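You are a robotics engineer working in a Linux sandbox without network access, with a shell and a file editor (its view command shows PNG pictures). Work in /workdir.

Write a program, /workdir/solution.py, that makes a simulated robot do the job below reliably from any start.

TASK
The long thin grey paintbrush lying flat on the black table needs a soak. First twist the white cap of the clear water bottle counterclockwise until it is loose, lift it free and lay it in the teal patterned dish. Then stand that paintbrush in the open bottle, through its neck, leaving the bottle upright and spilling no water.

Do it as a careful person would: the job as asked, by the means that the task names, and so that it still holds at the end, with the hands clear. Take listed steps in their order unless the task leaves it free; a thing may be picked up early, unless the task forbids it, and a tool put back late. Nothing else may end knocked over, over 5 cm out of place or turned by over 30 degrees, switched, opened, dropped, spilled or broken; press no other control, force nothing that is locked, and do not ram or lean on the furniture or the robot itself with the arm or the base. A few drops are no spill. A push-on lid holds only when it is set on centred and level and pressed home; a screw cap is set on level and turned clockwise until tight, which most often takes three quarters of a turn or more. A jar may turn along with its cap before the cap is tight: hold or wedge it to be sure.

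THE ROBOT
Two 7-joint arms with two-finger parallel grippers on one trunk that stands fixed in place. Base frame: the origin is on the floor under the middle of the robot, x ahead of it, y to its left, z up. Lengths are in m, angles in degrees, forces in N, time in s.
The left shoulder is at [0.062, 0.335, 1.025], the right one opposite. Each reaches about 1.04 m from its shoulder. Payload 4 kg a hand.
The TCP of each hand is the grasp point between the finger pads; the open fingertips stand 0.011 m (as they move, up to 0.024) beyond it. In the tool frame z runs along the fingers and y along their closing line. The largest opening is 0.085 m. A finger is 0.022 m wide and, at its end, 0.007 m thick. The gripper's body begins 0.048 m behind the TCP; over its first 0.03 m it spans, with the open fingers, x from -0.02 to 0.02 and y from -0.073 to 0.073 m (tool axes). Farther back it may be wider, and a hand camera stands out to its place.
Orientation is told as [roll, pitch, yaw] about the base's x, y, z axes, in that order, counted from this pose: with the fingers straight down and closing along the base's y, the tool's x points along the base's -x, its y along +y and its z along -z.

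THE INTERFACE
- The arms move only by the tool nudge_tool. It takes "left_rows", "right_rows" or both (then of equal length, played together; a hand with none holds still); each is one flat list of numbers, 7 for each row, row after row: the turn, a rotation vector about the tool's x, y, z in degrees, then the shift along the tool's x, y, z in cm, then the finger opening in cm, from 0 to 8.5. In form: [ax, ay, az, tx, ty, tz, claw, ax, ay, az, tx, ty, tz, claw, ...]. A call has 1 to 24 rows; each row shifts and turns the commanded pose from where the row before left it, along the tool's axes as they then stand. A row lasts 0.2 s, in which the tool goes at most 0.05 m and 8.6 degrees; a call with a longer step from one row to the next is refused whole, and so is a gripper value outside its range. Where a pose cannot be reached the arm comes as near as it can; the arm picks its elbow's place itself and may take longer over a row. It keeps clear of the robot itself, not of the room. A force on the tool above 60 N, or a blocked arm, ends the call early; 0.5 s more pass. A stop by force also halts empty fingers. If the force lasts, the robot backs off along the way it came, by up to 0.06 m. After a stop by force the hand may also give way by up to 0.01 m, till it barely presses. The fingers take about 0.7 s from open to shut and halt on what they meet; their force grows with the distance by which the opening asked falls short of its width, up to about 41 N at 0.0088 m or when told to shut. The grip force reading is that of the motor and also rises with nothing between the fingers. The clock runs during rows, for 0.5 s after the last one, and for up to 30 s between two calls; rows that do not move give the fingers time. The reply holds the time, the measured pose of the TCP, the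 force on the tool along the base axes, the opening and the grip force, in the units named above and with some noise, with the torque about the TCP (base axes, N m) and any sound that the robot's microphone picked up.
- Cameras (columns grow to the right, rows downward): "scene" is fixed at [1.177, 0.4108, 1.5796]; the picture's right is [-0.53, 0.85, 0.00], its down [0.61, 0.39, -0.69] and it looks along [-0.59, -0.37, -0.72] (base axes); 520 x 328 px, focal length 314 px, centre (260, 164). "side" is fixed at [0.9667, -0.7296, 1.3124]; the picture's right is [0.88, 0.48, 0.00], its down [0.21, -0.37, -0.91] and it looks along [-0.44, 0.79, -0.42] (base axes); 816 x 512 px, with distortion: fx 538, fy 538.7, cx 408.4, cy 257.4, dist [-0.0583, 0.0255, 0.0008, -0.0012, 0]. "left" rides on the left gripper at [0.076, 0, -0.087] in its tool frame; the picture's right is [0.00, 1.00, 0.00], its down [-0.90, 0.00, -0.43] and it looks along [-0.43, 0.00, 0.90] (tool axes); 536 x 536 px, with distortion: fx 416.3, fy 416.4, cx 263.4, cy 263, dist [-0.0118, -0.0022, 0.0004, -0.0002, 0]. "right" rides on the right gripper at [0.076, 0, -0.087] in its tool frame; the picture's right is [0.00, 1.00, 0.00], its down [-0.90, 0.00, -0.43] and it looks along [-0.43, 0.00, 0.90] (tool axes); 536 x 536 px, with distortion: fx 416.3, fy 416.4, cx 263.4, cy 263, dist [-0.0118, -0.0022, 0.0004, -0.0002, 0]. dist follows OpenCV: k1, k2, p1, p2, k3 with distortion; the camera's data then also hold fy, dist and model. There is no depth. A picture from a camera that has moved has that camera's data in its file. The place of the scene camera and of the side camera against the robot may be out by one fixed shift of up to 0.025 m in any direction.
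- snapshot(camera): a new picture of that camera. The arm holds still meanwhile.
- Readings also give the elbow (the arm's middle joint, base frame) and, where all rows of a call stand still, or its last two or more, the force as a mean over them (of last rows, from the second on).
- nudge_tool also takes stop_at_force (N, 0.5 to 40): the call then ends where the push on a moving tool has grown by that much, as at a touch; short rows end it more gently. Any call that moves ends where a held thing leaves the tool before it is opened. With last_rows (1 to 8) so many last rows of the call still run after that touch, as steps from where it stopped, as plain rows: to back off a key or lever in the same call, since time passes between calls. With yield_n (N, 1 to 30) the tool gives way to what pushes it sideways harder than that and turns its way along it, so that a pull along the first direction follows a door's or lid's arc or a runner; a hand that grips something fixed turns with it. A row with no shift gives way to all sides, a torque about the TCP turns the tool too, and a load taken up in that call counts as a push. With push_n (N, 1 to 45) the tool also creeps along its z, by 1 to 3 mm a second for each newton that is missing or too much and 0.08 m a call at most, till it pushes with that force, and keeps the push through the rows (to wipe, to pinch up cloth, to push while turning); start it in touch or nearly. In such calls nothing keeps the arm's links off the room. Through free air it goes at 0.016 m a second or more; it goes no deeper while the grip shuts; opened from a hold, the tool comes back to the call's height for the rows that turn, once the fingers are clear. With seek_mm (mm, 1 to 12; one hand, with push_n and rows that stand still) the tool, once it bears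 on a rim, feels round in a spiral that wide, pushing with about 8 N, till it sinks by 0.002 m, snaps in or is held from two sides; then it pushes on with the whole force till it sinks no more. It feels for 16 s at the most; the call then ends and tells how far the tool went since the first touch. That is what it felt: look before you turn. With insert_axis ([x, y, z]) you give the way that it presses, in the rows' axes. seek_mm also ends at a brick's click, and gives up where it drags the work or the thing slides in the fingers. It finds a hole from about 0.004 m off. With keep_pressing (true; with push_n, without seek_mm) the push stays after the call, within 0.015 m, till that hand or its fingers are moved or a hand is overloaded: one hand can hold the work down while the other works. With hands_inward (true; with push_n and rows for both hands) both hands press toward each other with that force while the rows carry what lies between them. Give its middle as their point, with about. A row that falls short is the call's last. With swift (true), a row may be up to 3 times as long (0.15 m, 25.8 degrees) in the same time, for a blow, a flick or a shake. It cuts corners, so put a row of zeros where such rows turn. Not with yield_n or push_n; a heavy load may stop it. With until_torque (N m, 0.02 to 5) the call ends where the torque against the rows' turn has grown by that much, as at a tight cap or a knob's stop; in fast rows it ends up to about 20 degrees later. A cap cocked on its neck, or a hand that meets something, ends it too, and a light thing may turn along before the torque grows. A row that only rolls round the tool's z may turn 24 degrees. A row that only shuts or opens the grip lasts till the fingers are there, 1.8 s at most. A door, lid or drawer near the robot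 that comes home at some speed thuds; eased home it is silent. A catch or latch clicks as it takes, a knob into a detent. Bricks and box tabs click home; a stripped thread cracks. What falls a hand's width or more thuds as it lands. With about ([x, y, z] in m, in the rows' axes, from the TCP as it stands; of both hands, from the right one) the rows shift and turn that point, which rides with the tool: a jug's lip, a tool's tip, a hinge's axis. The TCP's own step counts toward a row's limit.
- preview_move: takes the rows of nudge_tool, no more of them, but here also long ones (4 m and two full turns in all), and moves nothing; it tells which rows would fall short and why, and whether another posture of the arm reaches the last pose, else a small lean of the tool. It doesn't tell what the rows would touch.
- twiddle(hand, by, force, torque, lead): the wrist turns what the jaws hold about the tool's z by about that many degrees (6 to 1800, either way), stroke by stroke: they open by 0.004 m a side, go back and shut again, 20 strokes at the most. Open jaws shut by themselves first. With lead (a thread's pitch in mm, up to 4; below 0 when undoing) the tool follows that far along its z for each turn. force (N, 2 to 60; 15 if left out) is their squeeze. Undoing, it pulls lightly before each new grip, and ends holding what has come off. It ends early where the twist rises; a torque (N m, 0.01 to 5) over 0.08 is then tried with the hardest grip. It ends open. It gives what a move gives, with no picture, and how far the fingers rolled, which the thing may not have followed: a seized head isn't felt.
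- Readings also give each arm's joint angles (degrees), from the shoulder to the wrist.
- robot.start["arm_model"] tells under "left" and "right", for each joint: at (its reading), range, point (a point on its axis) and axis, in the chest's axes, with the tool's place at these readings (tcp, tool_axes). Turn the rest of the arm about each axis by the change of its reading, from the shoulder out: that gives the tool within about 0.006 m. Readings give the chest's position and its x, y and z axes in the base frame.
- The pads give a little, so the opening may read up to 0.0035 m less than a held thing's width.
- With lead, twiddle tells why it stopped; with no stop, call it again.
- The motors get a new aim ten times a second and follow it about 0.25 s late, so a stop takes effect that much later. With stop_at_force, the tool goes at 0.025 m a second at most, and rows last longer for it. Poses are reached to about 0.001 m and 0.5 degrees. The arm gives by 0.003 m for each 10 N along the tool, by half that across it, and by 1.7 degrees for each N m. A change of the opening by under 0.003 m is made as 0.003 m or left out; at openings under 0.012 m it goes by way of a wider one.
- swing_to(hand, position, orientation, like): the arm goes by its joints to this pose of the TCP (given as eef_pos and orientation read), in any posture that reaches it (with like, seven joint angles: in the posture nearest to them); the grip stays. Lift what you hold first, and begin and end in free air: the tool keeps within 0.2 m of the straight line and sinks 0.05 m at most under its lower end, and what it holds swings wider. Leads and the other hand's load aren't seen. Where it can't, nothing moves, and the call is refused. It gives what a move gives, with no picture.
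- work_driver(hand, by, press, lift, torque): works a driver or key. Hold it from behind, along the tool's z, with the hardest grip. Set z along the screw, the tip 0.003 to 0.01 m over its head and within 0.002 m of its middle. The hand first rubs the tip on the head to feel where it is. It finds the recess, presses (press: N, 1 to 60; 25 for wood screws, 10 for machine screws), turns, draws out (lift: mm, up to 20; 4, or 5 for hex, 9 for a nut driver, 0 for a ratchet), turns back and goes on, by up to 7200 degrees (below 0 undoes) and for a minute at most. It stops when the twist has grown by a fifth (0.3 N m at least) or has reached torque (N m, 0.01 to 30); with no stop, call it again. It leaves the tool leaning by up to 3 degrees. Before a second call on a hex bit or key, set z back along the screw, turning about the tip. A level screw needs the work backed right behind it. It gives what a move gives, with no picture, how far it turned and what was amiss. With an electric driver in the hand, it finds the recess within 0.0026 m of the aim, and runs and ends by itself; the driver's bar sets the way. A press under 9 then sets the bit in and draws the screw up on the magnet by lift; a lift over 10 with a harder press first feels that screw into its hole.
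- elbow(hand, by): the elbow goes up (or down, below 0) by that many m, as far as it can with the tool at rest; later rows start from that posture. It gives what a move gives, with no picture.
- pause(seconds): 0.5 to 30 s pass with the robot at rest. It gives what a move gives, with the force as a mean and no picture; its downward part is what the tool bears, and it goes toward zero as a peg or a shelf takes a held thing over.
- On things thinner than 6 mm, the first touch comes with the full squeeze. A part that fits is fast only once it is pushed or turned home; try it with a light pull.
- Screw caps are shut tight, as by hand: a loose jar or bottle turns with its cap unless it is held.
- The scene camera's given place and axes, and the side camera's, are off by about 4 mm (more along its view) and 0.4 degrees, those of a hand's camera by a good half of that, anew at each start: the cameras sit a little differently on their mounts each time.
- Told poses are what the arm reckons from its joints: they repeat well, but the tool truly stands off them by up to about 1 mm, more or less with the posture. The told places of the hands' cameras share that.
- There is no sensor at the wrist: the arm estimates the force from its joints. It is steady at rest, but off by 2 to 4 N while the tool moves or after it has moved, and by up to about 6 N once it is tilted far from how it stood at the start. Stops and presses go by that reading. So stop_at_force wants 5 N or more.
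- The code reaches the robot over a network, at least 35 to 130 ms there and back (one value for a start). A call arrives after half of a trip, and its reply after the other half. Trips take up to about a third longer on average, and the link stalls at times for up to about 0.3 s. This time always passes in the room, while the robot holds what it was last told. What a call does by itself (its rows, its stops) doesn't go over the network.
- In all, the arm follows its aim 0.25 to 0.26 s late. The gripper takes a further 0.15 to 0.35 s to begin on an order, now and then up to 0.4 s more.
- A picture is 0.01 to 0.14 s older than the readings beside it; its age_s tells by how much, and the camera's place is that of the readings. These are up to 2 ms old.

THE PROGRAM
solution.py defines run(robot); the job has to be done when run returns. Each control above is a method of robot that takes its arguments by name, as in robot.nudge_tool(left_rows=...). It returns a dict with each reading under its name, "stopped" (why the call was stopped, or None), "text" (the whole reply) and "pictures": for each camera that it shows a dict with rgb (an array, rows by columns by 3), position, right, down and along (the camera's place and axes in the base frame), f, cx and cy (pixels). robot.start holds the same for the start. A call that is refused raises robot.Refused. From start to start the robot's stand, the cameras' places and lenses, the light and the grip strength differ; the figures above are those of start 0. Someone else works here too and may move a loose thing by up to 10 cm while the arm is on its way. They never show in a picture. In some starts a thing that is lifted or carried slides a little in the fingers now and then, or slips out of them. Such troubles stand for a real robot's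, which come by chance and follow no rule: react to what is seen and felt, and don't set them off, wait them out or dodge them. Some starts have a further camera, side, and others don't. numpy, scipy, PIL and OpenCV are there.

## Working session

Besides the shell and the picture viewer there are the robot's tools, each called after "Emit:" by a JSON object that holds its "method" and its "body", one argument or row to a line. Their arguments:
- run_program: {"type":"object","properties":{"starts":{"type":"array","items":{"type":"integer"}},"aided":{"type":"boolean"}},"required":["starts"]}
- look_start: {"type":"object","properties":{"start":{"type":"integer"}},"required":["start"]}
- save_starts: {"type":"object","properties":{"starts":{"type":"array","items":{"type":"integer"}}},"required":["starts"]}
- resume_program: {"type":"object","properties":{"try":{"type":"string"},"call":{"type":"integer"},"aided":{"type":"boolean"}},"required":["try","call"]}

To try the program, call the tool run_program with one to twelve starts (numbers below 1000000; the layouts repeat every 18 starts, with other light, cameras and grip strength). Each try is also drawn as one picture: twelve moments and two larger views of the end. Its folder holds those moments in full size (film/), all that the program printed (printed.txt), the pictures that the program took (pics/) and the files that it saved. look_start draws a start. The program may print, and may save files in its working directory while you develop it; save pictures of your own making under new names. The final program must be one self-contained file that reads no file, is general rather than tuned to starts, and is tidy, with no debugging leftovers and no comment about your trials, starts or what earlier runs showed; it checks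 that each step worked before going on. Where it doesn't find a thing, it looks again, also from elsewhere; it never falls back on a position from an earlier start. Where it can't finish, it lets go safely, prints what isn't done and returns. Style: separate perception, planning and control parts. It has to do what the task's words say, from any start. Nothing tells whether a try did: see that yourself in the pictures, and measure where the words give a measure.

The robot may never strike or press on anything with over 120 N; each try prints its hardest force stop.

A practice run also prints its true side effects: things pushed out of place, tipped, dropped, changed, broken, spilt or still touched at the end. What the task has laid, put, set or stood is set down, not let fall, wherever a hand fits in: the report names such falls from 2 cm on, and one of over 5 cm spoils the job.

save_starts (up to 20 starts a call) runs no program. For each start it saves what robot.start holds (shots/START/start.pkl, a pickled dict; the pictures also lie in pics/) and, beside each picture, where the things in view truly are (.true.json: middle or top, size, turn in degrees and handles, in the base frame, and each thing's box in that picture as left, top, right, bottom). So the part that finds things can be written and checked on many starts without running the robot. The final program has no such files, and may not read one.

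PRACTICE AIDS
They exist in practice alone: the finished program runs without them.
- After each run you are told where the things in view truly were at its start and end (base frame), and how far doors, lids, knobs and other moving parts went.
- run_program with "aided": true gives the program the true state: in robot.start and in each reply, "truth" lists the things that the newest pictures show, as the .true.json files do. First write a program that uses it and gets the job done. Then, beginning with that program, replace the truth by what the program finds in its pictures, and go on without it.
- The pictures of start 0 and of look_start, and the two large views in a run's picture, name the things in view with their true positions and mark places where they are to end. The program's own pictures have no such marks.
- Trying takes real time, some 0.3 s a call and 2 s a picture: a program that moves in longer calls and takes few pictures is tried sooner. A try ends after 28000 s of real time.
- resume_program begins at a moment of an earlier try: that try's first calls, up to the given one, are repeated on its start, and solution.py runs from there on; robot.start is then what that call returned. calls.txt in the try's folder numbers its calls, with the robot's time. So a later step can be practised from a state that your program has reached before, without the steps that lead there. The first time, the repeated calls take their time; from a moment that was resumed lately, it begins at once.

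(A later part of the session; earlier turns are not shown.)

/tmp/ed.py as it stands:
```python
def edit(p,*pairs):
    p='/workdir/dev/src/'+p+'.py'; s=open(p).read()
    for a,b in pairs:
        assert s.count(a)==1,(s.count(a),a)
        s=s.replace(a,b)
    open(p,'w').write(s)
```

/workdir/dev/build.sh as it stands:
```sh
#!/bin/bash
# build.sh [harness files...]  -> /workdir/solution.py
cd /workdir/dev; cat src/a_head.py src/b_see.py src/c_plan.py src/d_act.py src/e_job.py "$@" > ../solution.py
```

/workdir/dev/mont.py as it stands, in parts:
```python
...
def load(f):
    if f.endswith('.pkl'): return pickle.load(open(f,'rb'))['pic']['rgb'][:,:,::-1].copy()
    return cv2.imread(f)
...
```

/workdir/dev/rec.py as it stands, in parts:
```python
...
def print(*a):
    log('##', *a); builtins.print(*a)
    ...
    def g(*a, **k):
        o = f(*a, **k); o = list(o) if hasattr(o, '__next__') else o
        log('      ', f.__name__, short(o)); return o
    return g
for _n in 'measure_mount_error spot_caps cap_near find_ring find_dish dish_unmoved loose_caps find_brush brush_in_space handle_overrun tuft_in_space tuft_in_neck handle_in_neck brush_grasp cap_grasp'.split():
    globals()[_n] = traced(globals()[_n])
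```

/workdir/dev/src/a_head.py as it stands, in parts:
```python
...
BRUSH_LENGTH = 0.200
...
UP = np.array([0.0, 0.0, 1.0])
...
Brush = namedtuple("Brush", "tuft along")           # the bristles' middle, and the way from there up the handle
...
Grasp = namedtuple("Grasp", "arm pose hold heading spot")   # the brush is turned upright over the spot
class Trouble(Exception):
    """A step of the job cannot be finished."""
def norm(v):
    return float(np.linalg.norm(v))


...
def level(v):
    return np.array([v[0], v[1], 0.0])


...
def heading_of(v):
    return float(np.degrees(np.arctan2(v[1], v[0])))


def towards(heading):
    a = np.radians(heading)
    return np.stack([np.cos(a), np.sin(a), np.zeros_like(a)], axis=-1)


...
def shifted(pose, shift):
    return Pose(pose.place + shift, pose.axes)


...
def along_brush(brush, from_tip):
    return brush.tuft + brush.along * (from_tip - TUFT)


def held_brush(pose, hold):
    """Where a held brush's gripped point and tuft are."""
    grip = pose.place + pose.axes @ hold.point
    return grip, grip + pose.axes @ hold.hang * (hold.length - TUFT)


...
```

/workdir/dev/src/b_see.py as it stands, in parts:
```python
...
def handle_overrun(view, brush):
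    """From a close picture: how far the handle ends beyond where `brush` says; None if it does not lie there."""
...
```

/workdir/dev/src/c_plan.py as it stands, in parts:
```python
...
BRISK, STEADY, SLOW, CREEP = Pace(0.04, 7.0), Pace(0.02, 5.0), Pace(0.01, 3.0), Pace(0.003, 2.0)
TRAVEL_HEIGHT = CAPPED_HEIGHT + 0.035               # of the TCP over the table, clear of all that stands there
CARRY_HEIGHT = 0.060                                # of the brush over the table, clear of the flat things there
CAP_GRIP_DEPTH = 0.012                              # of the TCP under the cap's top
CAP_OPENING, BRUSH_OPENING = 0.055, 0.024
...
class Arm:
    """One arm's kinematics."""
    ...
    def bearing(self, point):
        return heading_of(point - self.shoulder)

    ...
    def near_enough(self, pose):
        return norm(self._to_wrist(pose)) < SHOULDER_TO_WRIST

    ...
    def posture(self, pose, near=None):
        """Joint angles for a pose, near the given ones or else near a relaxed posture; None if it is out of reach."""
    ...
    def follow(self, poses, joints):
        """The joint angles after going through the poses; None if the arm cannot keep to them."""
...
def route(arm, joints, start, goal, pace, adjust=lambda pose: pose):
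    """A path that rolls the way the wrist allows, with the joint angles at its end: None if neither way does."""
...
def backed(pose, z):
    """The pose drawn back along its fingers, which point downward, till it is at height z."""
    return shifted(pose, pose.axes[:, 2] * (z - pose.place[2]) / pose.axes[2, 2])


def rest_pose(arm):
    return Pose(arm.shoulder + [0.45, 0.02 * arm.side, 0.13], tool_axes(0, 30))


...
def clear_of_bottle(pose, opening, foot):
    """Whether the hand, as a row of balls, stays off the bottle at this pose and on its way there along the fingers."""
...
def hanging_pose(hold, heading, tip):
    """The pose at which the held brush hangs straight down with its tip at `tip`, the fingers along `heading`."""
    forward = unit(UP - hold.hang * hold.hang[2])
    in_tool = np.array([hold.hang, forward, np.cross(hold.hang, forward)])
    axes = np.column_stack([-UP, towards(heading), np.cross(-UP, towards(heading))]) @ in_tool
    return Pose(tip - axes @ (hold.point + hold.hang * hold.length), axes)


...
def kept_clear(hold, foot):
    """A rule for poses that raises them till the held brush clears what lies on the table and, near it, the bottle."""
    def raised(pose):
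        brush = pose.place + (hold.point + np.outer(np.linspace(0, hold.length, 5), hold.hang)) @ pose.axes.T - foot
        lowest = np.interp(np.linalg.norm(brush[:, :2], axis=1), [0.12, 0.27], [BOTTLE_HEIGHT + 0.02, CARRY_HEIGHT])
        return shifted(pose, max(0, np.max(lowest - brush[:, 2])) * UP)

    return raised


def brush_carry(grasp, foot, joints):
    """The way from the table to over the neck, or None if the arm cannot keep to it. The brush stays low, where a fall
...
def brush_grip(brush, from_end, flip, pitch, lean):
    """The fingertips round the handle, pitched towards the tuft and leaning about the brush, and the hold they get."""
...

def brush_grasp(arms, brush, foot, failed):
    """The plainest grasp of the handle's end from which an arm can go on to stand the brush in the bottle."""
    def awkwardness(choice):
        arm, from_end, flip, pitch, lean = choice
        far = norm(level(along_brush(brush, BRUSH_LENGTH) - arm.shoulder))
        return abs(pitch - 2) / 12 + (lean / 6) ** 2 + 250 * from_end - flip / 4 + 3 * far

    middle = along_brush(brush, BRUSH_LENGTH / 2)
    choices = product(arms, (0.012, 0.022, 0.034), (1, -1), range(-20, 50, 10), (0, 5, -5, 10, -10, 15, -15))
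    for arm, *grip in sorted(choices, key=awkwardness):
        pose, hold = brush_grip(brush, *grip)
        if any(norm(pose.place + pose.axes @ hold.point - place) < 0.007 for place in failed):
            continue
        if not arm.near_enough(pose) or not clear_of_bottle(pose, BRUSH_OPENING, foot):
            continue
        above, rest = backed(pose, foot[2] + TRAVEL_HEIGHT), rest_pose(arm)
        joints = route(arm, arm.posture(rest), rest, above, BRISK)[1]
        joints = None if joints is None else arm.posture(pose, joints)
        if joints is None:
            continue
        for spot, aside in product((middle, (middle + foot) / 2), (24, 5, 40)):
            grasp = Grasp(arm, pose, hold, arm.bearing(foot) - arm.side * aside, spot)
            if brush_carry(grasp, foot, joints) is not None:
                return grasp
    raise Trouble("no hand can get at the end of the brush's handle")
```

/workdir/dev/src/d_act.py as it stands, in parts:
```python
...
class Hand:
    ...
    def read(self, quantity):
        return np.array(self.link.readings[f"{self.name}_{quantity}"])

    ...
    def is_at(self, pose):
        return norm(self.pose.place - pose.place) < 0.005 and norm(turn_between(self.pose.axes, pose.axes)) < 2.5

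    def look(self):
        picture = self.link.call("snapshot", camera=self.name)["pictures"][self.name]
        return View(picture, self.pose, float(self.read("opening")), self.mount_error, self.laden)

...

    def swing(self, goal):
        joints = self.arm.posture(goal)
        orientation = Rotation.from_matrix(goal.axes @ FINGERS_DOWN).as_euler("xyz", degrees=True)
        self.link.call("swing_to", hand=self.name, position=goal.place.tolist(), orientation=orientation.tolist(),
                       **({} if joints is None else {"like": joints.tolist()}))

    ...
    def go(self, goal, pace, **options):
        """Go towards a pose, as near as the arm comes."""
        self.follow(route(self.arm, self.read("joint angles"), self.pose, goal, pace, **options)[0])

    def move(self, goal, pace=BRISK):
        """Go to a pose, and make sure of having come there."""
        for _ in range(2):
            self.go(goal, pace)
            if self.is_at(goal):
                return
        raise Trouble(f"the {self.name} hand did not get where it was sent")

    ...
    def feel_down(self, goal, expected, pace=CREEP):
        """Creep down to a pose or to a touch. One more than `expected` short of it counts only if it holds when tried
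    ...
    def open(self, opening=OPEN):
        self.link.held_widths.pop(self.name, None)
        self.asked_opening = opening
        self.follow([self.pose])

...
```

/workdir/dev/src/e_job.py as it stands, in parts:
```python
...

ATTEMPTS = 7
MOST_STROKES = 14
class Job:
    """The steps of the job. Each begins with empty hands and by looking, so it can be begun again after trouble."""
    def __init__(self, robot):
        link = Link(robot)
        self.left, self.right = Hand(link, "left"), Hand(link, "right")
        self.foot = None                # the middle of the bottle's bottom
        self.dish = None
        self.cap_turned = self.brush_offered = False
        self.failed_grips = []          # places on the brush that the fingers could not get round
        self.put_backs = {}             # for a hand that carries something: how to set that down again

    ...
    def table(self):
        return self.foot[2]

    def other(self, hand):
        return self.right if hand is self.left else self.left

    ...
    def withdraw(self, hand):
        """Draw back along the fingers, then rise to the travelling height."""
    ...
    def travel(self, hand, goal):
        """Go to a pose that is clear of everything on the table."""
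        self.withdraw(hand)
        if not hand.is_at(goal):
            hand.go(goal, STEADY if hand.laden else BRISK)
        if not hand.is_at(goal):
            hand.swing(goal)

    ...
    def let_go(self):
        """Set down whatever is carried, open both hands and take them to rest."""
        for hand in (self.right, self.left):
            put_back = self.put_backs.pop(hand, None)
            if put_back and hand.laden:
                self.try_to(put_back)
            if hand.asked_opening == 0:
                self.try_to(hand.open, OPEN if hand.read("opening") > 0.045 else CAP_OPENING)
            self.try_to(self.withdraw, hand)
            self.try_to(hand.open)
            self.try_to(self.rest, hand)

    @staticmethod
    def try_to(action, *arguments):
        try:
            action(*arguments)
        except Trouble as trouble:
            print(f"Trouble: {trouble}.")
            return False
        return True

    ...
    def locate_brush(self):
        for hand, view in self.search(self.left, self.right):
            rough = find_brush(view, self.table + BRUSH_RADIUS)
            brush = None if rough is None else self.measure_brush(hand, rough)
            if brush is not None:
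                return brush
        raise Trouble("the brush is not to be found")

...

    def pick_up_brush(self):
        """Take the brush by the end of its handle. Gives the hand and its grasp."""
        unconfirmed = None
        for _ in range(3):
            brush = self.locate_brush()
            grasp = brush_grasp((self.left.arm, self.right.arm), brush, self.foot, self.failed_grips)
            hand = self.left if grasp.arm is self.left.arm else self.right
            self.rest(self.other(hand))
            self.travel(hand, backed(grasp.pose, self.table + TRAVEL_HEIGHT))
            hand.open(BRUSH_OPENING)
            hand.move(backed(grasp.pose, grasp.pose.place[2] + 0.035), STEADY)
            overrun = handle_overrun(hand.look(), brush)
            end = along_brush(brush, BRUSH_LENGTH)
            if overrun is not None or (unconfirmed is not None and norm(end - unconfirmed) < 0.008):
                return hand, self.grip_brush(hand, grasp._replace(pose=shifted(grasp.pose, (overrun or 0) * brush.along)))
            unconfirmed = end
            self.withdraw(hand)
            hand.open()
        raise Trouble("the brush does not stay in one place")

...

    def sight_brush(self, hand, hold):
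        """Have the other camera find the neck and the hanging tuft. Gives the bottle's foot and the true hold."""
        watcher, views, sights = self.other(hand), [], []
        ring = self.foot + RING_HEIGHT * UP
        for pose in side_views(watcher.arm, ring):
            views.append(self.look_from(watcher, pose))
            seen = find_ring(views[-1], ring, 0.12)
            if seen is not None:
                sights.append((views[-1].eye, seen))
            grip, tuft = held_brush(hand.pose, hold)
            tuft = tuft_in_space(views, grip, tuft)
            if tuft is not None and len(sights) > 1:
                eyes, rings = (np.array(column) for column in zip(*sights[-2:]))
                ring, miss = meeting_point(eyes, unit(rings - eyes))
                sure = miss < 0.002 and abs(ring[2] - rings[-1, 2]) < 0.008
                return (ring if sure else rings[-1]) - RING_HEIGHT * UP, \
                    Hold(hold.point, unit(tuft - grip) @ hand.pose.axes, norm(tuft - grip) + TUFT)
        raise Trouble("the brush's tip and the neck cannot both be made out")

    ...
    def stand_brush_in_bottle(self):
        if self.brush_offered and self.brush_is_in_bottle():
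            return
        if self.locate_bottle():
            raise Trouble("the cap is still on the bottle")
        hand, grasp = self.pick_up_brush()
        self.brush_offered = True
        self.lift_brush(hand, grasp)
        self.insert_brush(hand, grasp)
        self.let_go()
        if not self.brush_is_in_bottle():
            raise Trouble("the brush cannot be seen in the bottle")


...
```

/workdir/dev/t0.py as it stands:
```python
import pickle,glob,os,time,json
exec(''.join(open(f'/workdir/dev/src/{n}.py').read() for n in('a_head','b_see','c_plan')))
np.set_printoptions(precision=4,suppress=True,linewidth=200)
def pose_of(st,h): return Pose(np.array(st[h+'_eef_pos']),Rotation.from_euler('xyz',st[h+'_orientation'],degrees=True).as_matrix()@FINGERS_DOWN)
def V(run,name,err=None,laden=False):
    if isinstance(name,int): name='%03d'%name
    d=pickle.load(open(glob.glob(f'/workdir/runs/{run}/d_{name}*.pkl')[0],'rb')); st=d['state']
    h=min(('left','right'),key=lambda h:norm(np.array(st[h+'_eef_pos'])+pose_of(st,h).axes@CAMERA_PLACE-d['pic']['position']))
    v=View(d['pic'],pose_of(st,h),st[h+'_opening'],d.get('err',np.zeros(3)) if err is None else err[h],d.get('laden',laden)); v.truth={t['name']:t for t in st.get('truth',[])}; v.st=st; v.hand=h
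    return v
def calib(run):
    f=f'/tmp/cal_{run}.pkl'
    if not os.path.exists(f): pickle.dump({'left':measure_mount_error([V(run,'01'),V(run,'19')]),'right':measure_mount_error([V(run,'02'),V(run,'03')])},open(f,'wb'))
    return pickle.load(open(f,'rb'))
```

View /tmp/show.png

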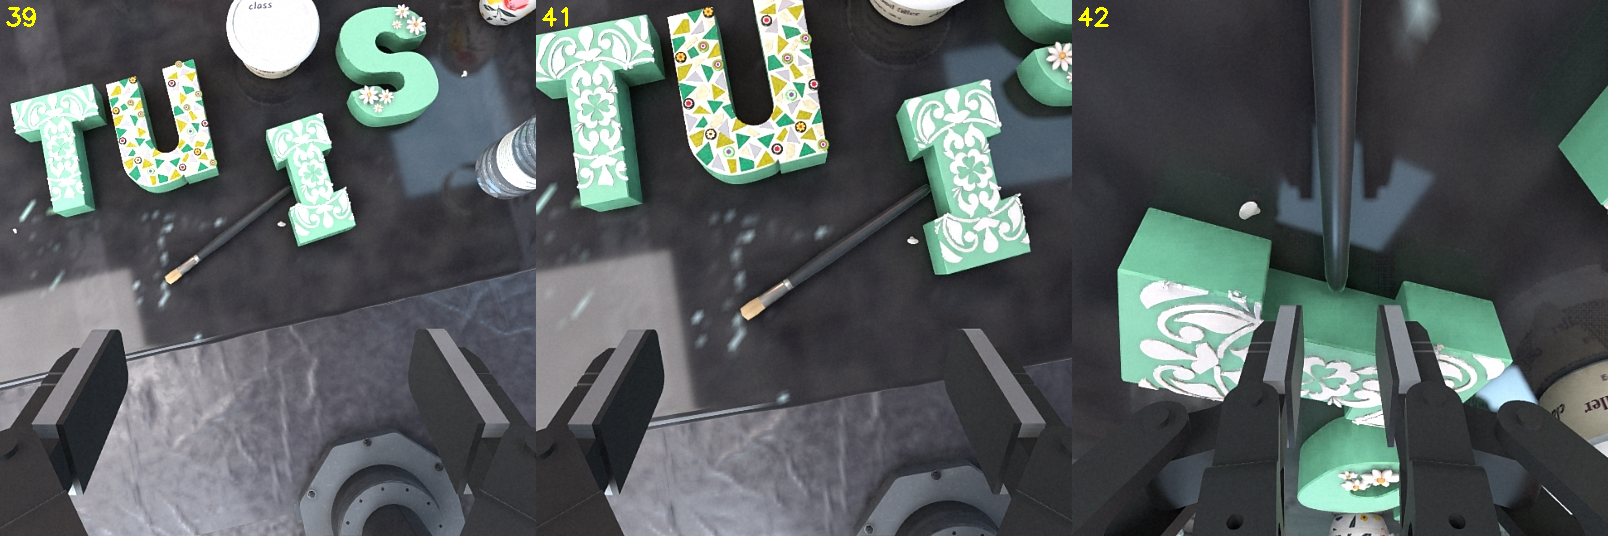

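```bash
cd /workdir; python3 - <<'EOF'
exec(open('/tmp/ed.py').read())
p='dev/src/c_plan.py'; s=open(p).read()
s=s[:s.index('def brush_grasp(')]+'''def brush_grips(arms, brush, stations, foot, failed):
    """The grips that an arm can reach from its rest, the plainest first, each with that arm and its joint angles."""
    def awkwardness(choice):
        arm, from_end, flip, pitch, lean = choice
        far = norm(level(along_brush(brush, BRUSH_LENGTH - from_end) - arm.shoulder))
        return abs(pitch - 2) / 12 + (lean / 6) ** 2 + 25 * abs(from_end - stations[0]) - flip / 4 + 3 * far

    stations = [from_end for from_end in stations
                if all(norm(along_brush(brush, BRUSH_LENGTH - from_end) - place) > 0.015 for place in failed)]
    choices = product(arms, stations, (1, -1), range(-40, 50, 10), (0, 5, -5, 10, -10, 15, -15))
    for arm, *grip in sorted(choices, key=awkwardness):
        pose, rest = brush_grip(brush, *grip)[0], rest_pose(arm)
        if arm.near_enough(pose) and clear_of_bottle(pose, BRUSH_OPENING, foot):
            joints = route(arm, arm.posture(rest), rest, backed(pose, foot[2] + TRAVEL_HEIGHT), BRISK)[1]
            joints = None if joints is None else arm.posture(pose, joints)
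            if joints is not None:
                yield grip, arm, joints


def brush_grasp(arms, brush, foot, failed):
    """A grasp of the handle's end from which an arm can go on to stand the brush in the bottle; None if none will do."""
    middle = along_brush(brush, BRUSH_LENGTH / 2)
    for grip, arm, joints in brush_grips(arms, brush, [0.012], foot, failed):
        for spot, aside in product((middle, (middle + foot) / 2), (24, 5, 40)):
            grasp = Grasp(arm, *brush_grip(brush, *grip), arm.bearing(foot) - arm.side * aside, spot)
            if brush_carry(grasp, foot, joints) is not None:
                return grasp
    return None


def brush_transfer(arms, brush, target, foot, failed):
    """How to lay a brush that lies awkwardly as `target` lies: the arm, its hold and its poses at both places."""
    for grip, arm, joints in brush_grips(arms, brush, [0.09, 0.06, 0.12, 0.035, 0.15], foot, failed):
        (start, hold), (goal, _) = brush_grip(brush, *grip), brush_grip(target, *grip)
        raised = kept_clear(hold, foot)
        joints = route(arm, joints, raised(start), goal, STEADY, raised)[1] if arm.near_enough(goal) else None
        if joints is not None and arm.posture(goal, joints) is not None:
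            return arm, hold, start, goal
    raise Trouble("no hand can get at the brush")


'''
open(p,'w').write(s)
edit('c_plan',
("arm.shoulder + [0.45, 0.02 * arm.side, 0.13]","arm.shoulder + [0.55, 0.02 * arm.side, 0.13]"),
('''        brush = pose.place + (hold.point + np.outer(np.linspace(0, hold.length, 5), hold.hang)) @ pose.axes.T - foot
''','''        brush = pose.place + in_tool @ pose.axes.T - foot
'''),
('''    """A rule for poses that raises them till the held brush clears what lies on the table and, near it, the bottle."""
''','''    """A rule for poses that raises them till the held brush clears what lies on the table and, near it, the bottle."""
    in_tool = hold.point + np.outer(hold.length - np.linspace(0, BRUSH_LENGTH, 5), hold.hang)

'''),
("CAP_GRIP_DEPTH = 0.012 ","HOVER = 0.048                                       # over a grip of the brush: the fingertips still clear those things\nCAP_GRIP_DEPTH = 0.012 "))
EOF
cat > /tmp/z.py <<'EOF'
exec(open('/workdir/dev/t0.py').read())
from multiprocessing import Pool
st=pickle.load(open('/workdir/shots/0/start.pkl','rb')); arms=(Arm('left',st),Arm('right',st))
print(arms[0].posture(rest_pose(arms[0])))
foot=np.array([0.77,-0.14,0.74]); home=Brush(np.array([0.83,0.32,0.7455]),np.array([-1.,0,0]))
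def f(i):
    r=np.random.default_rng(i)
    while True:
        c=np.array([r.uniform(0.66,0.95),r.uniform(-0.4,0.6),0.7455]); u=towards(r.uniform(0,360)); b=Brush(c-0.09*u,u)
        if min(norm(level(along_brush(b,x)-foot)) for x in np.linspace(0,0.2,11))>0.045: break
    t=time.process_time(); g=brush_grasp(arms,b,foot,[]); k='D'+g.arm.name[0] if g else None
    try: brush_transfer(arms,b,home,foot,[]); k2='T'
    except Trouble: k2='-'
    return c[0],c[1],heading_of(u),k,k2,time.process_time()-t
with Pool(os.cpu_count()) as p: R=p.map(f,range(240))
from collections import Counter
print(os.cpu_count(),Counter((r[3],r[4]) for r in R),np.percentile([r[5] for r in R],[50,90,100]))
for r in R:
    if r[3] is None and r[4]=='-': print('%.2f %.2f %.0f'%r[:3],end=' | ')
EOF
time OMP_NUM_THREADS=1 python3 /tmp/z.py
```

```text
[-2.5587 11.4718  1.6102 81.1331 -2.7786 57.491   4.9108]
2 Counter({('Dl', 'T'): 117, (None, '-'): 62, ('Dr', '-'): 24, ('Dl', '-'): 19, ('Dr', 'T'): 17, (None, 'T'): 1}) [ 0.2268  3.0205 10.1369]
0.93 0.11 -9 | 0.91 -0.11 -143 | 0.94 -0.19 -62 | 0.91 0.46 -68 | 0.90 -0.04 -107 | 0.89 0.21 -104 | 0.77 -0.20 32 | 0.91 0.48 -84 | 0.94 0.37 45 | 0.88 0.04 -51 | 0.94 -0.24 -51 | 0.92 -0.32 98 | 0.93 -0.09 92 | 0.90 0.47 79 | 0.93 0.12 24 | 0.93 0.29 26 | 0.90 -0.39 83 | 0.95 -0.18 12 | 0.92 0.12 -116 | 0.89 0.15 88 | 0.93 -0.33 -28 | 0.95 0.45 78 | 0.87 0.50 -90 | 0.93 0.45 26 | 0.93 -0.04 -77 | 0.91 0.46 37 | 0.90 0.29 78 | 0.94 -0.36 44 | 0.91 0.23 42 | 0.93 0.11 -103 | 0.93 0.54 100 | 0.94 0.33 -65 | 0.91 -0.34 90 | 0.84 -0.10 -63 | 0.90 -0.22 136 | 0.92 0.38 -75 | 0.82 -0.12 -36 | 0.87 0.60 1 | 0.83 -0.13 -47 | 0.93 0.14 40 | 0.89 0.56 -51 | 0.93 0.43 -28 | 0.92 -0.25 -25 | 0.93 0.54 -14 | 0.94 0.39 36 | 0.91 0.47 95 | 0.92 0.02 -98 | 0.93 0.39 -72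 | 0.84 0.04 -103 | 0.92 -0.17 -64 | 0.91 -0.01 -1 | 0.94 0.28 75 | 0.85 -0.08 -2 | 0.92 -0.35 -2 | 0.91 0.33 -97 | 0.94 0.20 -72 | 0.86 -0.11 -68 | 0.92 -0.22 -37 | 0.85 -0.08 -44 | 0.92 0.01 -117 | 0.92 0.52 2 | 0.90 -0.09 -29 | 
real	2m16.908s
user	4m22.240s
sys	0m0.066s
```

```bash
cd /workdir; python3 - <<'EOF'
exec(open('/tmp/ed.py').read())
p='dev/src/e_job.py'; s=open(p).read()
i=s.index('    def pick_up_brush('); j=s.index('    def sight_brush(')
s=s[:i]+'''    def hover(self, arm, pose):
        """Bring that arm's hand, half open, to just over a grip of the brush."""
        hand = self.left if arm is self.left.arm else self.right
        self.rest(self.other(hand))
        self.travel(hand, backed(pose, self.table + TRAVEL_HEIGHT))
        hand.open(BRUSH_OPENING)
        hand.move(backed(pose, pose.place[2] + HOVER), STEADY)
        return hand

    def grip_brush(self, hand, pose, hold):
        """Feel down to the table and shut the fingers on the handle."""
        spare = 0.006
        blocked = hand.feel_down(backed(pose, pose.place[2] - spare), 2 * spare) > 2 * spare + 0.002
        if blocked or not hand.grip(0.004, 0.016):
            self.failed_grips.append(held_brush(pose, hold)[0])
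            hand.open(BRUSH_OPENING)
            raise Trouble(f"the {hand.name} hand has not got the brush")

    def carry_brush(self, hand, hold, goal):
        """Take the brush to a pose, or as near over it as keeps it clear of everything on the table."""
        raised = kept_clear(hold, self.foot)
        if not hand.is_at(raised(hand.pose)):
            hand.go(raised(hand.pose), SLOW)
        if not hand.is_at(raised(goal)):
            hand.go(goal, STEADY, adjust=raised)
        hand.move(raised(goal), STEADY)

    def lay_brush(self, hand, hold, pose):
        self.carry_brush(hand, hold, pose)
        hand.move(shifted(pose, HOVER * UP), STEADY)
        hand.feel_down(shifted(pose, -0.004 * UP), 0.01)
        hand.open(BRUSH_OPENING)

    def put_brush_back(self, hand, grasp):
        if hand.is_at(grasp.pose):
            hand.open(BRUSH_OPENING)
        else:
            self.carry_brush(hand, grasp.hold, hanging_pose(grasp.hold, grasp.heading, grasp.spot))
            self.lay_brush(hand, grasp.hold, grasp.pose)

    def tidy_brush(self, brush):
        """Take a brush whose end cannot be got at by some other part, and lay it where it was first seen."""
        arm, hold, start, goal = brush_transfer(self.arms, brush, self.first_brush, self.foot, self.failed_grips)
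        hand = self.hover(arm, start)
        self.grip_brush(hand, start, hold)
        self.failed_grips.clear()
        self.put_backs[hand] = lambda: self.lay_brush(hand, hold, start)
        self.lay_brush(hand, hold, goal)
        return hand

    def pick_up_brush(self):
        """Take the brush by the end of its handle, after a last look at it from close by. Gives hand and grasp."""
        unconfirmed = None
        for _ in range(4):
            brush = self.locate_brush()
            self.first_brush = self.first_brush or brush
            grasp = brush_grasp(self.arms, brush, self.foot, self.failed_grips)
            if grasp is None:
                hand = self.tidy_brush(brush)
            else:
                hand = self.hover(grasp.arm, grasp.pose)
                overrun, end = handle_overrun(hand.look(), brush), along_brush(brush, BRUSH_LENGTH)
                if overrun is not None or (unconfirmed is not None and norm(end - unconfirmed) < 0.008):
                    self.grip_brush(hand, shifted(grasp.pose, (overrun or 0) * brush.along), grasp.hold)
                    return hand, grasp._replace(pose=hand.pose)
                unconfirmed = end
            self.withdraw(hand)
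            hand.open()
        raise Trouble("the brush does not stay in one place")

    def lift_brush(self, hand, grasp):
        self.put_backs[hand] = lambda: self.put_brush_back(hand, grasp)
        poses = brush_carry(grasp, self.foot, hand.read("joint angles"))
        if poses is None:
            self.failed_grips.append(held_brush(grasp.pose, grasp.hold)[0])
            raise Trouble(f"the {hand.name} hand cannot bring the brush to the bottle")
        self.brush_offered = True
        hand.follow(poses)

'''+s[j:]
open(p,'w').write(s)
edit('e_job',
('''        self.brush_offered = True
        self.lift_brush''','''        self.lift_brush'''),
('''        self.foot = None  ''','''        self.arms = self.left.arm, self.right.arm
        self.foot = None  '''),
('''        self.dish = None
''','''        self.dish = None
        self.first_brush = None         # how the brush lay when it was first seen
'''),
('''            self.try_to(self.rest, hand)
''','''            self.try_to(self.rest, hand)
            self.try_to(hand.relax)
'''),
("ATTEMPTS = 7","ATTEMPTS = 12"))
edit('d_act',
('''    def swing(self, goal):''','''    def relax(self):
        """At the rest pose: take the twist out of the arm, if its moves have left much."""
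        rest = rest_pose(self.arm)
        if self.is_at(rest) and np.abs(self.read("joint angles") - self.arm.posture(rest)).max() > 45:
            self.swing(rest)

    def swing(self, goal):'''))
EOF
grep -n "relax" dev/src/*.py | head; sed -n '/^class Job/,/# Getting about/p' dev/src/e_job.py
```

```text
dev/src/c_plan.py:43:    def _relaxed(self, pose):
dev/src/c_plan.py:63:        """Joint angles for a pose, near the given ones or else near a relaxed posture; None if it is out of reach."""
dev/src/c_plan.py:66:        joints = np.clip(self._relaxed(pose) if near is None else near, self.lowest, self.highest)
dev/src/d_act.py:57:        """Take a relaxed posture at the rest pose, and find out on the way how the camera sits."""
dev/src/d_act.py:62:    def relax(self):
dev/src/e_job.py:76:            self.try_to(hand.relax)
class Job:
    """The steps of the job. Each begins with empty hands and by looking, so it can be begun again after trouble."""

    def __init__(self, robot):
        link = Link(robot)
        self.left, self.right = Hand(link, "left"), Hand(link, "right")
        self.arms = self.left.arm, self.right.arm
        self.foot = None                # the middle of the bottle's bottom
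        self.dish = None
        self.first_brush = None         # how the brush lay when it was first seen
        self.cap_turned = self.brush_offered = False
        self.failed_grips = []          # places on the brush that the fingers could not get round
        self.put_backs = {}             # for a hand that carries something: how to set that down again

    @property
    def table(self):
        return self.foot[2]

    def other(self, hand):
        return self.right if hand is self.left else self.left

    # Getting about
```

```bash
cd /workdir/dev; cat > h_drop.py <<'EOF'

# ---- harness: drop the brush on purpose
_lift = Job.lift_brush
H = {'left': 3, 'rng': None}
def lift_brush(self, hand, grasp):
    if H['rng'] is None: H['rng'] = np.random.default_rng(int(abs(self.foot[0]) * 1e9) % 100000)
    poses = brush_carry(grasp, self.foot, hand.read("joint angles"))
    if H['left'] and poses:
        H['left'] -= 1; self.brush_offered = True
        k = int(H['rng'].uniform(0.25, 0.97) * len(poses)); hand.follow(poses[:k])
        print('DROP at', k, 'of', len(poses), *[x.round(3) for x in held_brush(hand.pose, grasp.hold)])
        hand.open(0.02); hand.follow([hand.pose] * 4)
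        raise Trouble('dropped on purpose')
    _lift(self, hand, grasp)
Job.lift_brush = lift_brush
_loc = Job.locate_brush
def locate_brush(self):
    b = _loc(self); print('  lies: end', along_brush(b, 0.2).round(3), 'tuft', b.tuft.round(3)); return b
Job.locate_brush = locate_brush
_tidy = Job.tidy_brush
def tidy_brush(self, b):
    print('  tidy'); return _tidy(self, b)
Job.tidy_brush = tidy_brush
EOF
sed -i "s/brush_grasp cap_grasp'/brush_grasp brush_transfer cap_grasp'/" rec.py; ./build.sh rec.py h_drop.py
```

```text
(no output)
```

Emit:
{"method": "run_program", "body": {
  "starts": [25,26,27,28,29,30,31,32,33,34,35,36]
}}

```text
start 25: the program ran to its end; ended at 929 s after 534 calls; force stops 0; side effects: brush long on the floor; picture: runs/019_start25/film.png
truly, at the start (base frame, m): water bottle middle [0.77, -0.14, 0.832], turned -90.0 degrees; grey paintbrush middle [0.74, 0.32, 0.746], turned 0.0 degrees; bottle cap middle [0.77, -0.142, 0.934], turned -90.0 degrees
truly, at the end (base frame, m): water bottle middle [0.772, -0.14, 0.832], turned -90.0 degrees; grey paintbrush middle [0.061, -0.373, 0.006], turned 25.0 degrees; bottle cap middle [0.753, -0.359, 0.764], turned -107.0 degrees; patterned dish middle [0.752, -0.364, 0.75], turned 166.0 degrees
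  lies: end [0.641 0.323 0.744] tuft [0.831 0.322 0.744]
  lies: end [0.666 0.357 0.744] tuft [0.855 0.375 0.744]
DROP at 43 of 61 [0.769 0.198 1.036] [0.769 0.198 0.858]
Trouble: dropped on purpose.
  lies: end [0.598 0.091 0.744] tuft [0.759 0.192 0.744]
DROP at 40 of 48 [ 0.729 -0.008  1.112] [ 0.729 -0.007  0.934]
Trouble: dropped on purpose.
Trouble: the brush is not to be found.
Trouble: the brush is not to be found.
Trouble: the brush is not to be found.
Trouble: the brush is not to be found.
Trouble: the brush is not to be found.
Trouble: the brush is not to be found.
Trouble: the brush is not to be found.
Trouble: the brush is not to be found.
Trouble: the brush is not to be found.
Trouble: the brush is not to be found.
Not done: stand the brush in the bottle.

start 26: the program ran to its end; ended at 494 s after 290 calls; force stops 0; side effects: none; picture: runs/019_start26/film.png
truly, at the start (base frame, m): water bottle middle [0.72, -0.14, 0.832], turned -90.0 degrees; grey paintbrush middle [0.69, 0.32, 0.746], turned 0.0 degrees
truly, at the end (base frame, m): water bottle middle [0.72, -0.142, 0.832], turned -91.0 degrees; grey paintbrush middle [0.791, -0.094, 0.746], turned 129.0 degrees; bottle cap middle [0.702, -0.363, 0.764], turned -110.0 degrees; patterned dish middle [0.702, -0.364, 0.75], turned 166.0 degrees
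  lies: end [0.594 0.321 0.744] tuft [0.784 0.32  0.744]
DROP at 35 of 60 [0.694 0.32  0.985] [0.694 0.32  0.807]
Trouble: dropped on purpose.
  lies: end [0.794 0.145 0.744] tuft [0.701 0.311 0.744]
DROP at 37 of 44 [ 0.728 -0.013  1.128] [ 0.727 -0.014  0.95 ]
Trouble: dropped on purpose.
  lies: end [ 0.855 -0.172  0.744] tuft [ 0.735 -0.025  0.744]
  tidy
Trouble: no hand can get at the brush.
  lies: end [ 0.855 -0.172  0.744] tuft [ 0.735 -0.025  0.744]
  tidy
Trouble: no hand can get at the brush.
  lies: end [ 0.854 -0.174  0.744] tuft [ 0.734 -0.027  0.744]
  tidy
Trouble: no hand can get at the brush.
  lies: end [ 0.855 -0.172  0.744] tuft [ 0.734 -0.025  0.744]
  tidy
Trouble: no hand can get at the brush.
  lies: end [ 0.855 -0.173  0.744] tuft [ 0.734 -0.026  0.744]
  tidy
Trouble: no hand can get at the brush.
  lies: end [ 0.855 -0.172  0.744] tuft [ 0.735 -0.025  0.744]
  tidy
Trouble: no hand can get at the brush.
  lies: end [ 0.856 -0.172  0.744] tuft [ 0.735 -0.025  0.744]
  tidy
Trouble: no hand can get at the brush.
  lies: end [ 0.856 -0.172  0.744] tuft [ 0.735 -0.025  0.744]
  tidy
Trouble: no hand can get at the brush.
  lies: end [ 0.854 -0.173  0.744] tuft [ 0.735 -0.026  0.744]
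  tidy
Trouble: no hand can get at the brush.
  lies: end [ 0.855 -0.172  0.744] tuft [ 0.735 -0.025  0.744]
  tidy
Trouble: no hand can get at the brush.
Not done: stand the brush in the bottle.

start 27: the program ran to its end; ended at 496 s after 251 calls; force stops 0; side effects: none; picture: runs/019_start27/film.png
truly, at the start (base frame, m): water bottle middle [0.77, -0.09, 0.832], turned -90.0 degrees; grey paintbrush middle [0.74, 0.37, 0.746], turned 0.0 degrees
truly, at the end (base frame, m): water bottle middle [0.771, -0.092, 0.832], turned -89.0 degrees; grey paintbrush middle [0.768, -0.091, 0.844], turned -10.0 degrees; bottle cap middle [0.752, -0.316, 0.764], turned -109.0 degrees; patterned dish middle [0.753, -0.314, 0.75], turned 166.0 degrees
  lies: end [0.642 0.371 0.745] tuft [0.832 0.37  0.745]
DROP at 37 of 60 [0.743 0.334 0.998] [0.743 0.334 0.82 ]
Trouble: dropped on purpose.
  lies: end [0.647 0.471 0.745] tuft [0.756 0.315 0.745]
  lies: end [0.647 0.47  0.745] tuft [0.756 0.315 0.745]
DROP at 36 of 71 [0.695 0.402 0.935] [0.761 0.505 0.806]
Trouble: dropped on purpose.
  lies: end [0.667 0.307 0.745] tuft [0.758 0.474 0.745]
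DROP at 15 of 52 [0.696 0.353 0.912] [0.711 0.494 0.804]
Trouble: dropped on purpose.
  lies: end [0.686 0.29  0.745] tuft [0.713 0.478 0.745]
Done: the cap lies in the dish and the brush stands in the bottle.

start 28: the program ran to its end; ended at 399 s after 204 calls; force stops 0; side effects: none; picture: runs/019_start28/film.png
truly, at the start (base frame, m): water bottle middle [0.77, -0.14, 0.832], turned -90.0 degrees; grey paintbrush middle [0.74, 0.32, 0.746], turned 0.0 degrees
truly, at the end (base frame, m): water bottle middle [0.77, -0.141, 0.832], turned -91.0 degrees; grey paintbrush middle [0.767, -0.142, 0.844], turned -102.0 degrees; bottle cap middle [0.755, -0.367, 0.764], turned -110.0 degrees; patterned dish middle [0.752, -0.364, 0.75], turned 166.0 degrees
  lies: end [0.642 0.32  0.744] tuft [0.832 0.319 0.744]
DROP at 31 of 60 [0.732 0.318 0.974] [0.755 0.372 0.806]
Trouble: dropped on purpose.
  lies: end [0.689 0.162 0.744] tuft [0.754 0.34  0.744]
DROP at 36 of 47 [0.745 0.059 1.06 ] [0.745 0.059 0.882]
Trouble: dropped on purpose.
  lies: end [0.708 0.242 0.744] tuft [0.651 0.061 0.744]
  lies: end [0.707 0.242 0.744] tuft [0.651 0.061 0.744]
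DROP at 24 of 74 [0.695 0.199 0.84 ] [0.838 0.13  0.921]
Trouble: dropped on purpose.
  lies: end [0.691 0.211 0.744] tuft [0.878 0.178 0.744]
Done: the cap lies in the dish and the brush stands in the bottle.

start 29: the program ran to its end; ended at 600 s after 332 calls; force stops 0; side effects: none; picture: runs/019_start29/film.png
truly, at the start (base frame, m): water bottle middle [0.72, -0.14, 0.832], turned -90.0 degrees; grey paintbrush middle [0.69, 0.32, 0.746], turned 0.0 degrees; bottle cap middle [0.72, -0.142, 0.934], turned -90.0 degrees
truly, at the end (base frame, m): water bottle middle [0.721, -0.141, 0.832], turned -91.0 degrees; grey paintbrush middle [0.776, -0.003, 0.76], turned 119.0 degrees; bottle cap middle [0.705, -0.363, 0.764], turned -111.0 degrees; patterned dish middle [0.702, -0.364, 0.75], turned 166.0 degrees
  lies: end [0.593 0.321 0.743] tuft [0.783 0.32  0.743]
DROP at 37 of 60 [0.695 0.283 0.997] [0.695 0.283 0.819]
Trouble: dropped on purpose.
  lies: end [0.602 0.424 0.743] tuft [0.707 0.266 0.743]
  lies: end [0.602 0.424 0.743] tuft [0.707 0.266 0.743]
DROP at 17 of 70 [0.626 0.388 0.8  ] [0.798 0.4   0.844]
Trouble: dropped on purpose.
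  lies: end [0.619 0.386 0.742] tuft [0.807 0.396 0.767]
DROP at 50 of 63 [0.716 0.105 1.067] [0.716 0.105 0.889]
Trouble: dropped on purpose.
  lies: end [ 0.824 -0.089  0.74 ] tuft [0.732 0.074 0.771]
  lies: end [ 0.824 -0.09   0.743] tuft [0.732 0.073 0.771]
Trouble: the left hand has not got the brush.
  lies: end [ 0.824 -0.09   0.743] tuft [0.732 0.073 0.773]
  tidy
Trouble: no hand can get at the brush.
  lies: end [ 0.825 -0.089  0.741] tuft [0.733 0.074 0.772]
  tidy
Trouble: no hand can get at the brush.
  lies: end [ 0.825 -0.088  0.738] tuft [0.733 0.075 0.77 ]
  tidy
Trouble: no hand can get at the brush.
  lies: end [ 0.825 -0.088  0.742] tuft [0.733 0.075 0.772]
  tidy
Trouble: no hand can get at the brush.
  lies: end [ 0.825 -0.089  0.741] tuft [0.733 0.075 0.772]
  tidy
Trouble: no hand can get at the brush.
  lies: end [ 0.826 -0.088  0.737] tuft [0.733 0.075 0.77 ]
  tidy
Trouble: no hand can get at the brush.
  lies: end [ 0.824 -0.091  0.749] tuft [0.732 0.073 0.778]
  tidy
Trouble: no hand can get at the brush.
  lies: end [ 0.824 -0.089  0.736] tuft [0.732 0.075 0.769]
  tidy
Trouble: no hand can get at the brush.
Not done: stand the brush in the bottle.

start 30: the program ran to its end; ended at 907 s after 522 calls; force stops 0; side effects: brush long on the floor; picture: runs/019_start30/film.png
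truly, at the start (base frame, m): water bottle middle [0.77, -0.09, 0.832], turned -90.0 degrees; grey paintbrush middle [0.74, 0.37, 0.746], turned 0.0 degrees
truly, at the end (base frame, m): water bottle middle [0.77, -0.092, 0.832], turned -90.0 degrees; grey paintbrush middle [0.442, 0.393, 0.006], turned -76.0 degrees; bottle cap middle [0.751, -0.314, 0.764], turned -109.0 degrees; patterned dish middle [0.752, -0.314, 0.75], turned 166.0 degrees
  lies: end [0.641 0.371 0.746] tuft [0.831 0.371 0.746]
DROP at 42 of 60 [0.747 0.241 1.03 ] [0.748 0.241 0.852]
Trouble: dropped on purpose.
  lies: end [0.635 0.404 0.746] tuft [0.744 0.248 0.746]
DROP at 47 of 68 [0.698 0.286 1.001] [0.698 0.286 0.823]
Trouble: dropped on purpose.
Trouble: the brush is not to be found.
Trouble: the brush is not to be found.
Trouble: the brush is not to be found.
Trouble: the brush is not to be found.
Trouble: the brush is not to be found.
Trouble: the brush is not to be found.
Trouble: the brush is not to be found.
Trouble: the brush is not to be found.
Trouble: the brush is not to be found.
Trouble: the brush is not to be found.
Not done: stand the brush in the bottle.

start 31: the program ran to its end; ended at 892 s after 523 calls; force stops 0; side effects: brush long on the floor; brush long was dropped, not set down; picture: runs/019_start31/film.png
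truly, at the start (base frame, m): water bottle middle [0.77, -0.14, 0.832], turned -90.0 degrees; grey paintbrush middle [0.74, 0.32, 0.746], turned 0.0 degrees; bottle cap middle [0.77, -0.142, 0.934], turned -90.0 degrees
truly, at the end (base frame, m): water bottle middle [0.77, -0.141, 0.832], turned -90.0 degrees; grey paintbrush middle [0.532, -0.032, 0.006], turned -68.0 degrees; bottle cap middle [0.753, -0.362, 0.764], turned -108.0 degrees; patterned dish middle [0.752, -0.364, 0.75], turned 166.0 degrees
  lies: end [0.642 0.322 0.747] tuft [0.832 0.321 0.747]
DROP at 55 of 60 [ 0.763 -0.047  1.134] [ 0.763 -0.048  0.956]
Trouble: dropped on purpose.
  lies: end [0.655 0.137 0.747] tuft [ 0.752 -0.026  0.747]
  lies: end [0.655 0.138 0.747] tuft [ 0.752 -0.026  0.747]
DROP at 42 of 66 [0.693 0.073 0.955] [0.797 0.191 0.871]
Trouble: dropped on purpose.
  lies: end [ 0.683 -0.033  0.747] tuft [0.702 0.156 0.747]
DROP at 19 of 58 [ 0.685 -0.031  0.938] [0.629 0.138 0.949]
Trouble: dropped on purpose.
Trouble: the brush is not to be found.
Trouble: the brush is not to be found.
Trouble: the brush is not to be found.
Trouble: the brush is not to be found.
Trouble: the brush is not to be found.
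Trouble: the brush is not to be found.
Trouble: the brush is not to be found.
Trouble: the brush is not to be found.
Trouble: the brush is not to be found.
Not done: stand the brush in the bottle.

start 32: the program ran to its end; ended at 428 s after 227 calls; force stops 0; side effects: none; picture: runs/019_start32/film.png
truly, at the start (base frame, m): water bottle middle [0.72, -0.14, 0.832], turned -90.0 degrees; grey paintbrush middle [0.69, 0.32, 0.746], turned 0.0 degrees
truly, at the end (base frame, m): water bottle middle [0.721, -0.141, 0.832], turned -91.0 degrees; grey paintbrush middle [0.722, -0.143, 0.844], turned 121.0 degrees; bottle cap middle [0.704, -0.361, 0.764], turned -110.0 degrees; patterned dish middle [0.702, -0.364, 0.75], turned 166.0 degrees
  lies: end [0.591 0.32  0.745] tuft [0.781 0.319 0.745]
DROP at 37 of 60 [0.693 0.283 0.999] [0.694 0.283 0.821]
Trouble: dropped on purpose.
  lies: end [0.61  0.421 0.745] tuft [0.701 0.254 0.745]
DROP at 22 of 71 [0.639 0.369 0.803] [0.803 0.432 0.827]
Trouble: dropped on purpose.
  lies: end [0.619 0.352 0.745] tuft [0.792 0.432 0.745]
DROP at 33 of 59 [0.71  0.356 0.998] [0.71  0.356 0.82 ]
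Trouble: dropped on purpose.
  lies: end [0.63  0.496 0.745] tuft [0.725 0.331 0.745]
  lies: end [0.63  0.496 0.745] tuft [0.725 0.331 0.745]
Done: the cap lies in the dish and the brush stands in the bottle.

start 33: the program ran to its end; ended at 898 s after 532 calls; force stops 0; side effects: none; picture: runs/019_start33/film.png
truly, at the start (base frame, m): water bottle middle [0.77, -0.14, 0.832], turned -90.0 degrees; grey paintbrush middle [0.74, 0.32, 0.746], turned 0.0 degrees; bottle cap middle [0.77, -0.142, 0.934], turned -90.0 degrees
truly, at the end (base frame, m): water bottle middle [0.771, -0.141, 0.832], turned -89.0 degrees; grey paintbrush middle [0.16, 0.083, 0.052], turned -69.0 degrees; bottle cap middle [0.752, -0.364, 0.764], turned -109.0 degrees; patterned dish middle [0.752, -0.364, 0.75], turned 166.0 degrees
  lies: end [0.643 0.322 0.741] tuft [0.833 0.323 0.741]
DROP at 47 of 60 [0.755 0.101 1.055] [0.755 0.101 0.877]
Trouble: dropped on purpose.
  lies: end [0.649 0.309 0.741] tuft [0.697 0.125 0.741]
  lies: end [0.651 0.301 0.741] tuft [0.697 0.117 0.741]
DROP at 65 of 69 [ 0.751 -0.07   1.129] [ 0.751 -0.07   0.951]
Trouble: dropped on purpose.
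Trouble: the brush is not to be found.
Trouble: the brush is not to be found.
Trouble: the brush is not to be found.
Trouble: the brush is not to be found.
Trouble: the brush is not to be found.
Trouble: the brush is not to be found.
Trouble: the brush is not to be found.
Trouble: the brush is not to be found.
Trouble: the brush is not to be found.
Trouble: the brush is not to be found.
Not done: stand the brush in the bottle.

start 34: the program ran to its end; ended at 587 s after 330 calls; force stops 0; side effects: none; picture: runs/019_start34/film.png
truly, at the start (base frame, m): water bottle middle [0.72, -0.14, 0.832], turned -90.0 degrees; grey paintbrush middle [0.69, 0.32, 0.746], turned 0.0 degrees; bottle cap middle [0.72, -0.142, 0.934], turned -90.0 degrees
truly, at the end (base frame, m): water bottle middle [0.72, -0.141, 0.832], turned -91.0 degrees; grey paintbrush middle [0.75, -0.094, 0.746], turned 121.0 degrees; bottle cap middle [0.703, -0.361, 0.764], turned -111.0 degrees; patterned dish middle [0.702, -0.364, 0.75], turned 166.0 degrees
  lies: end [0.593 0.323 0.746] tuft [0.783 0.323 0.746]
Trouble: what the left hand held has slipped out.
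  lies: end [0.587 0.325 0.746] tuft [0.777 0.326 0.746]
DROP at 43 of 59 [0.697 0.157 1.042] [0.698 0.157 0.864]
Trouble: dropped on purpose.
  lies: end [0.595 0.33  0.746] tuft [0.694 0.168 0.746]
  lies: end [0.594 0.33  0.746] tuft [0.694 0.168 0.746]
Trouble: what the left hand held has slipped out.
  lies: end [0.593 0.334 0.746] tuft [0.702 0.178 0.746]
  lies: end [0.593 0.334 0.746] tuft [0.702 0.178 0.746]
Trouble: what the left hand held has slipped out.
  lies: end [ 0.802 -0.179  0.746] tuft [ 0.705 -0.016  0.746]
  tidy
Trouble: no hand can get at the brush.
  lies: end [ 0.803 -0.182  0.746] tuft [ 0.706 -0.018  0.746]
  tidy
Trouble: no hand can get at the brush.
  lies: end [ 0.802 -0.181  0.746] tuft [ 0.706 -0.017  0.746]
  tidy
Trouble: no hand can get at the brush.
  lies: end [ 0.802 -0.181  0.746] tuft [ 0.706 -0.017  0.746]
  tidy
Trouble: no hand can get at the brush.
  lies: end [ 0.802 -0.182  0.746] tuft [ 0.706 -0.018  0.746]
  tidy
Trouble: no hand can get at the brush.
  lies: end [ 0.802 -0.18   0.746] tuft [ 0.705 -0.016  0.746]
  tidy
Trouble: no hand can get at the brush.
  lies: end [ 0.802 -0.182  0.746] tuft [ 0.706 -0.018  0.746]
  tidy
Trouble: no hand can get at the brush.
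  lies: end [ 0.802 -0.179  0.746] tuft [ 0.705 -0.016  0.746]
  tidy
Trouble: no hand can get at the brush.
Not done: stand the brush in the bottle.

start 35: the program ran to its end; ended at 890 s after 515 calls; force stops 0; side effects: brush long on the floor; picture: runs/019_start35/film.png
truly, at the start (base frame, m): water bottle middle [0.72, -0.14, 0.832], turned -90.0 degrees; grey paintbrush middle [0.69, 0.32, 0.746], turned 0.0 degrees; bottle cap middle [0.72, -0.142, 0.934], turned -90.0 degrees
truly, at the end (base frame, m): water bottle middle [0.72, -0.142, 0.832], turned -91.0 degrees; grey paintbrush middle [0.303, -0.103, 0.026], turned 12.0 degrees; bottle cap middle [0.701, -0.365, 0.764], turned -113.0 degrees; patterned dish middle [0.702, -0.364, 0.75], turned 166.0 degrees
  lies: end [0.591 0.322 0.747] tuft [0.781 0.321 0.747]
Trouble: what the left hand held has slipped out.
  lies: end [0.644 0.185 0.747] tuft [0.725 0.356 0.747]
DROP at 13 of 49 [0.665 0.223 0.895] [0.689 0.375 0.806]
Trouble: dropped on purpose.
  lies: end [0.65  0.179 0.747] tuft [0.689 0.365 0.747]
DROP at 30 of 47 [0.682 0.169 1.028] [0.682 0.168 0.85 ]
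Trouble: dropped on purpose.
Trouble: the brush is not to be found.
Trouble: the brush is not to be found.
Trouble: the brush is not to be found.
Trouble: the brush is not to be found.
Trouble: the brush is not to be found.
Trouble: the brush is not to be found.
Trouble: the brush is not to be found.
Trouble: the brush is not to be found.
Trouble: the brush is not to be found.
Not done: stand the brush in the bottle.

start 36: the program ran to its end; ended at 915 s after 524 calls; force stops 0; side effects: brush long on the floor; picture: runs/019_start36/film.png
truly, at the start (base frame, m): water bottle middle [0.77, -0.09, 0.832], turned -90.0 degrees; grey paintbrush middle [0.74, 0.37, 0.746], turned 0.0 degrees; bottle cap middle [0.77, -0.092, 0.934], turned -90.0 degrees
truly, at the end (base frame, m): water bottle middle [0.77, -0.091, 0.832], turned -89.0 degrees; grey paintbrush middle [0.378, 0.165, 0.006], turned 176.0 degrees; bottle cap middle [0.75, -0.321, 0.764], turned -114.0 degrees; patterned dish middle [0.752, -0.314, 0.75], turned 166.0 degrees
  lies: end [0.642 0.372 0.744] tuft [0.832 0.371 0.744]
Trouble: what the left hand held has slipped out.
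  lies: end [0.638 0.376 0.744] tuft [0.828 0.372 0.744]
DROP at 23 of 61 [0.704 0.372 0.893] [0.78  0.506 0.803]
Trouble: dropped on purpose.
  lies: end [0.692 0.331 0.744] tuft [0.789 0.495 0.744]
DROP at 44 of 54 [0.758 0.096 1.081] [0.759 0.096 0.903]
Trouble: dropped on purpose.
  lies: end [0.626 0.229 0.744] tuft [0.752 0.086 0.744]
  lies: end [0.627 0.229 0.744] tuft [0.752 0.086 0.744]
Trouble: what the left hand held has slipped out.
Trouble: the brush is not to be found.
Trouble: the brush is not to be found.
Trouble: the brush is not to be found.
Trouble: the brush is not to be found.
Trouble: the brush is not to be found.
Trouble: the brush is not to be found.
Trouble: the brush is not to be found.
Trouble: the brush is not to be found.
Not done: stand the brush in the bottle.
```

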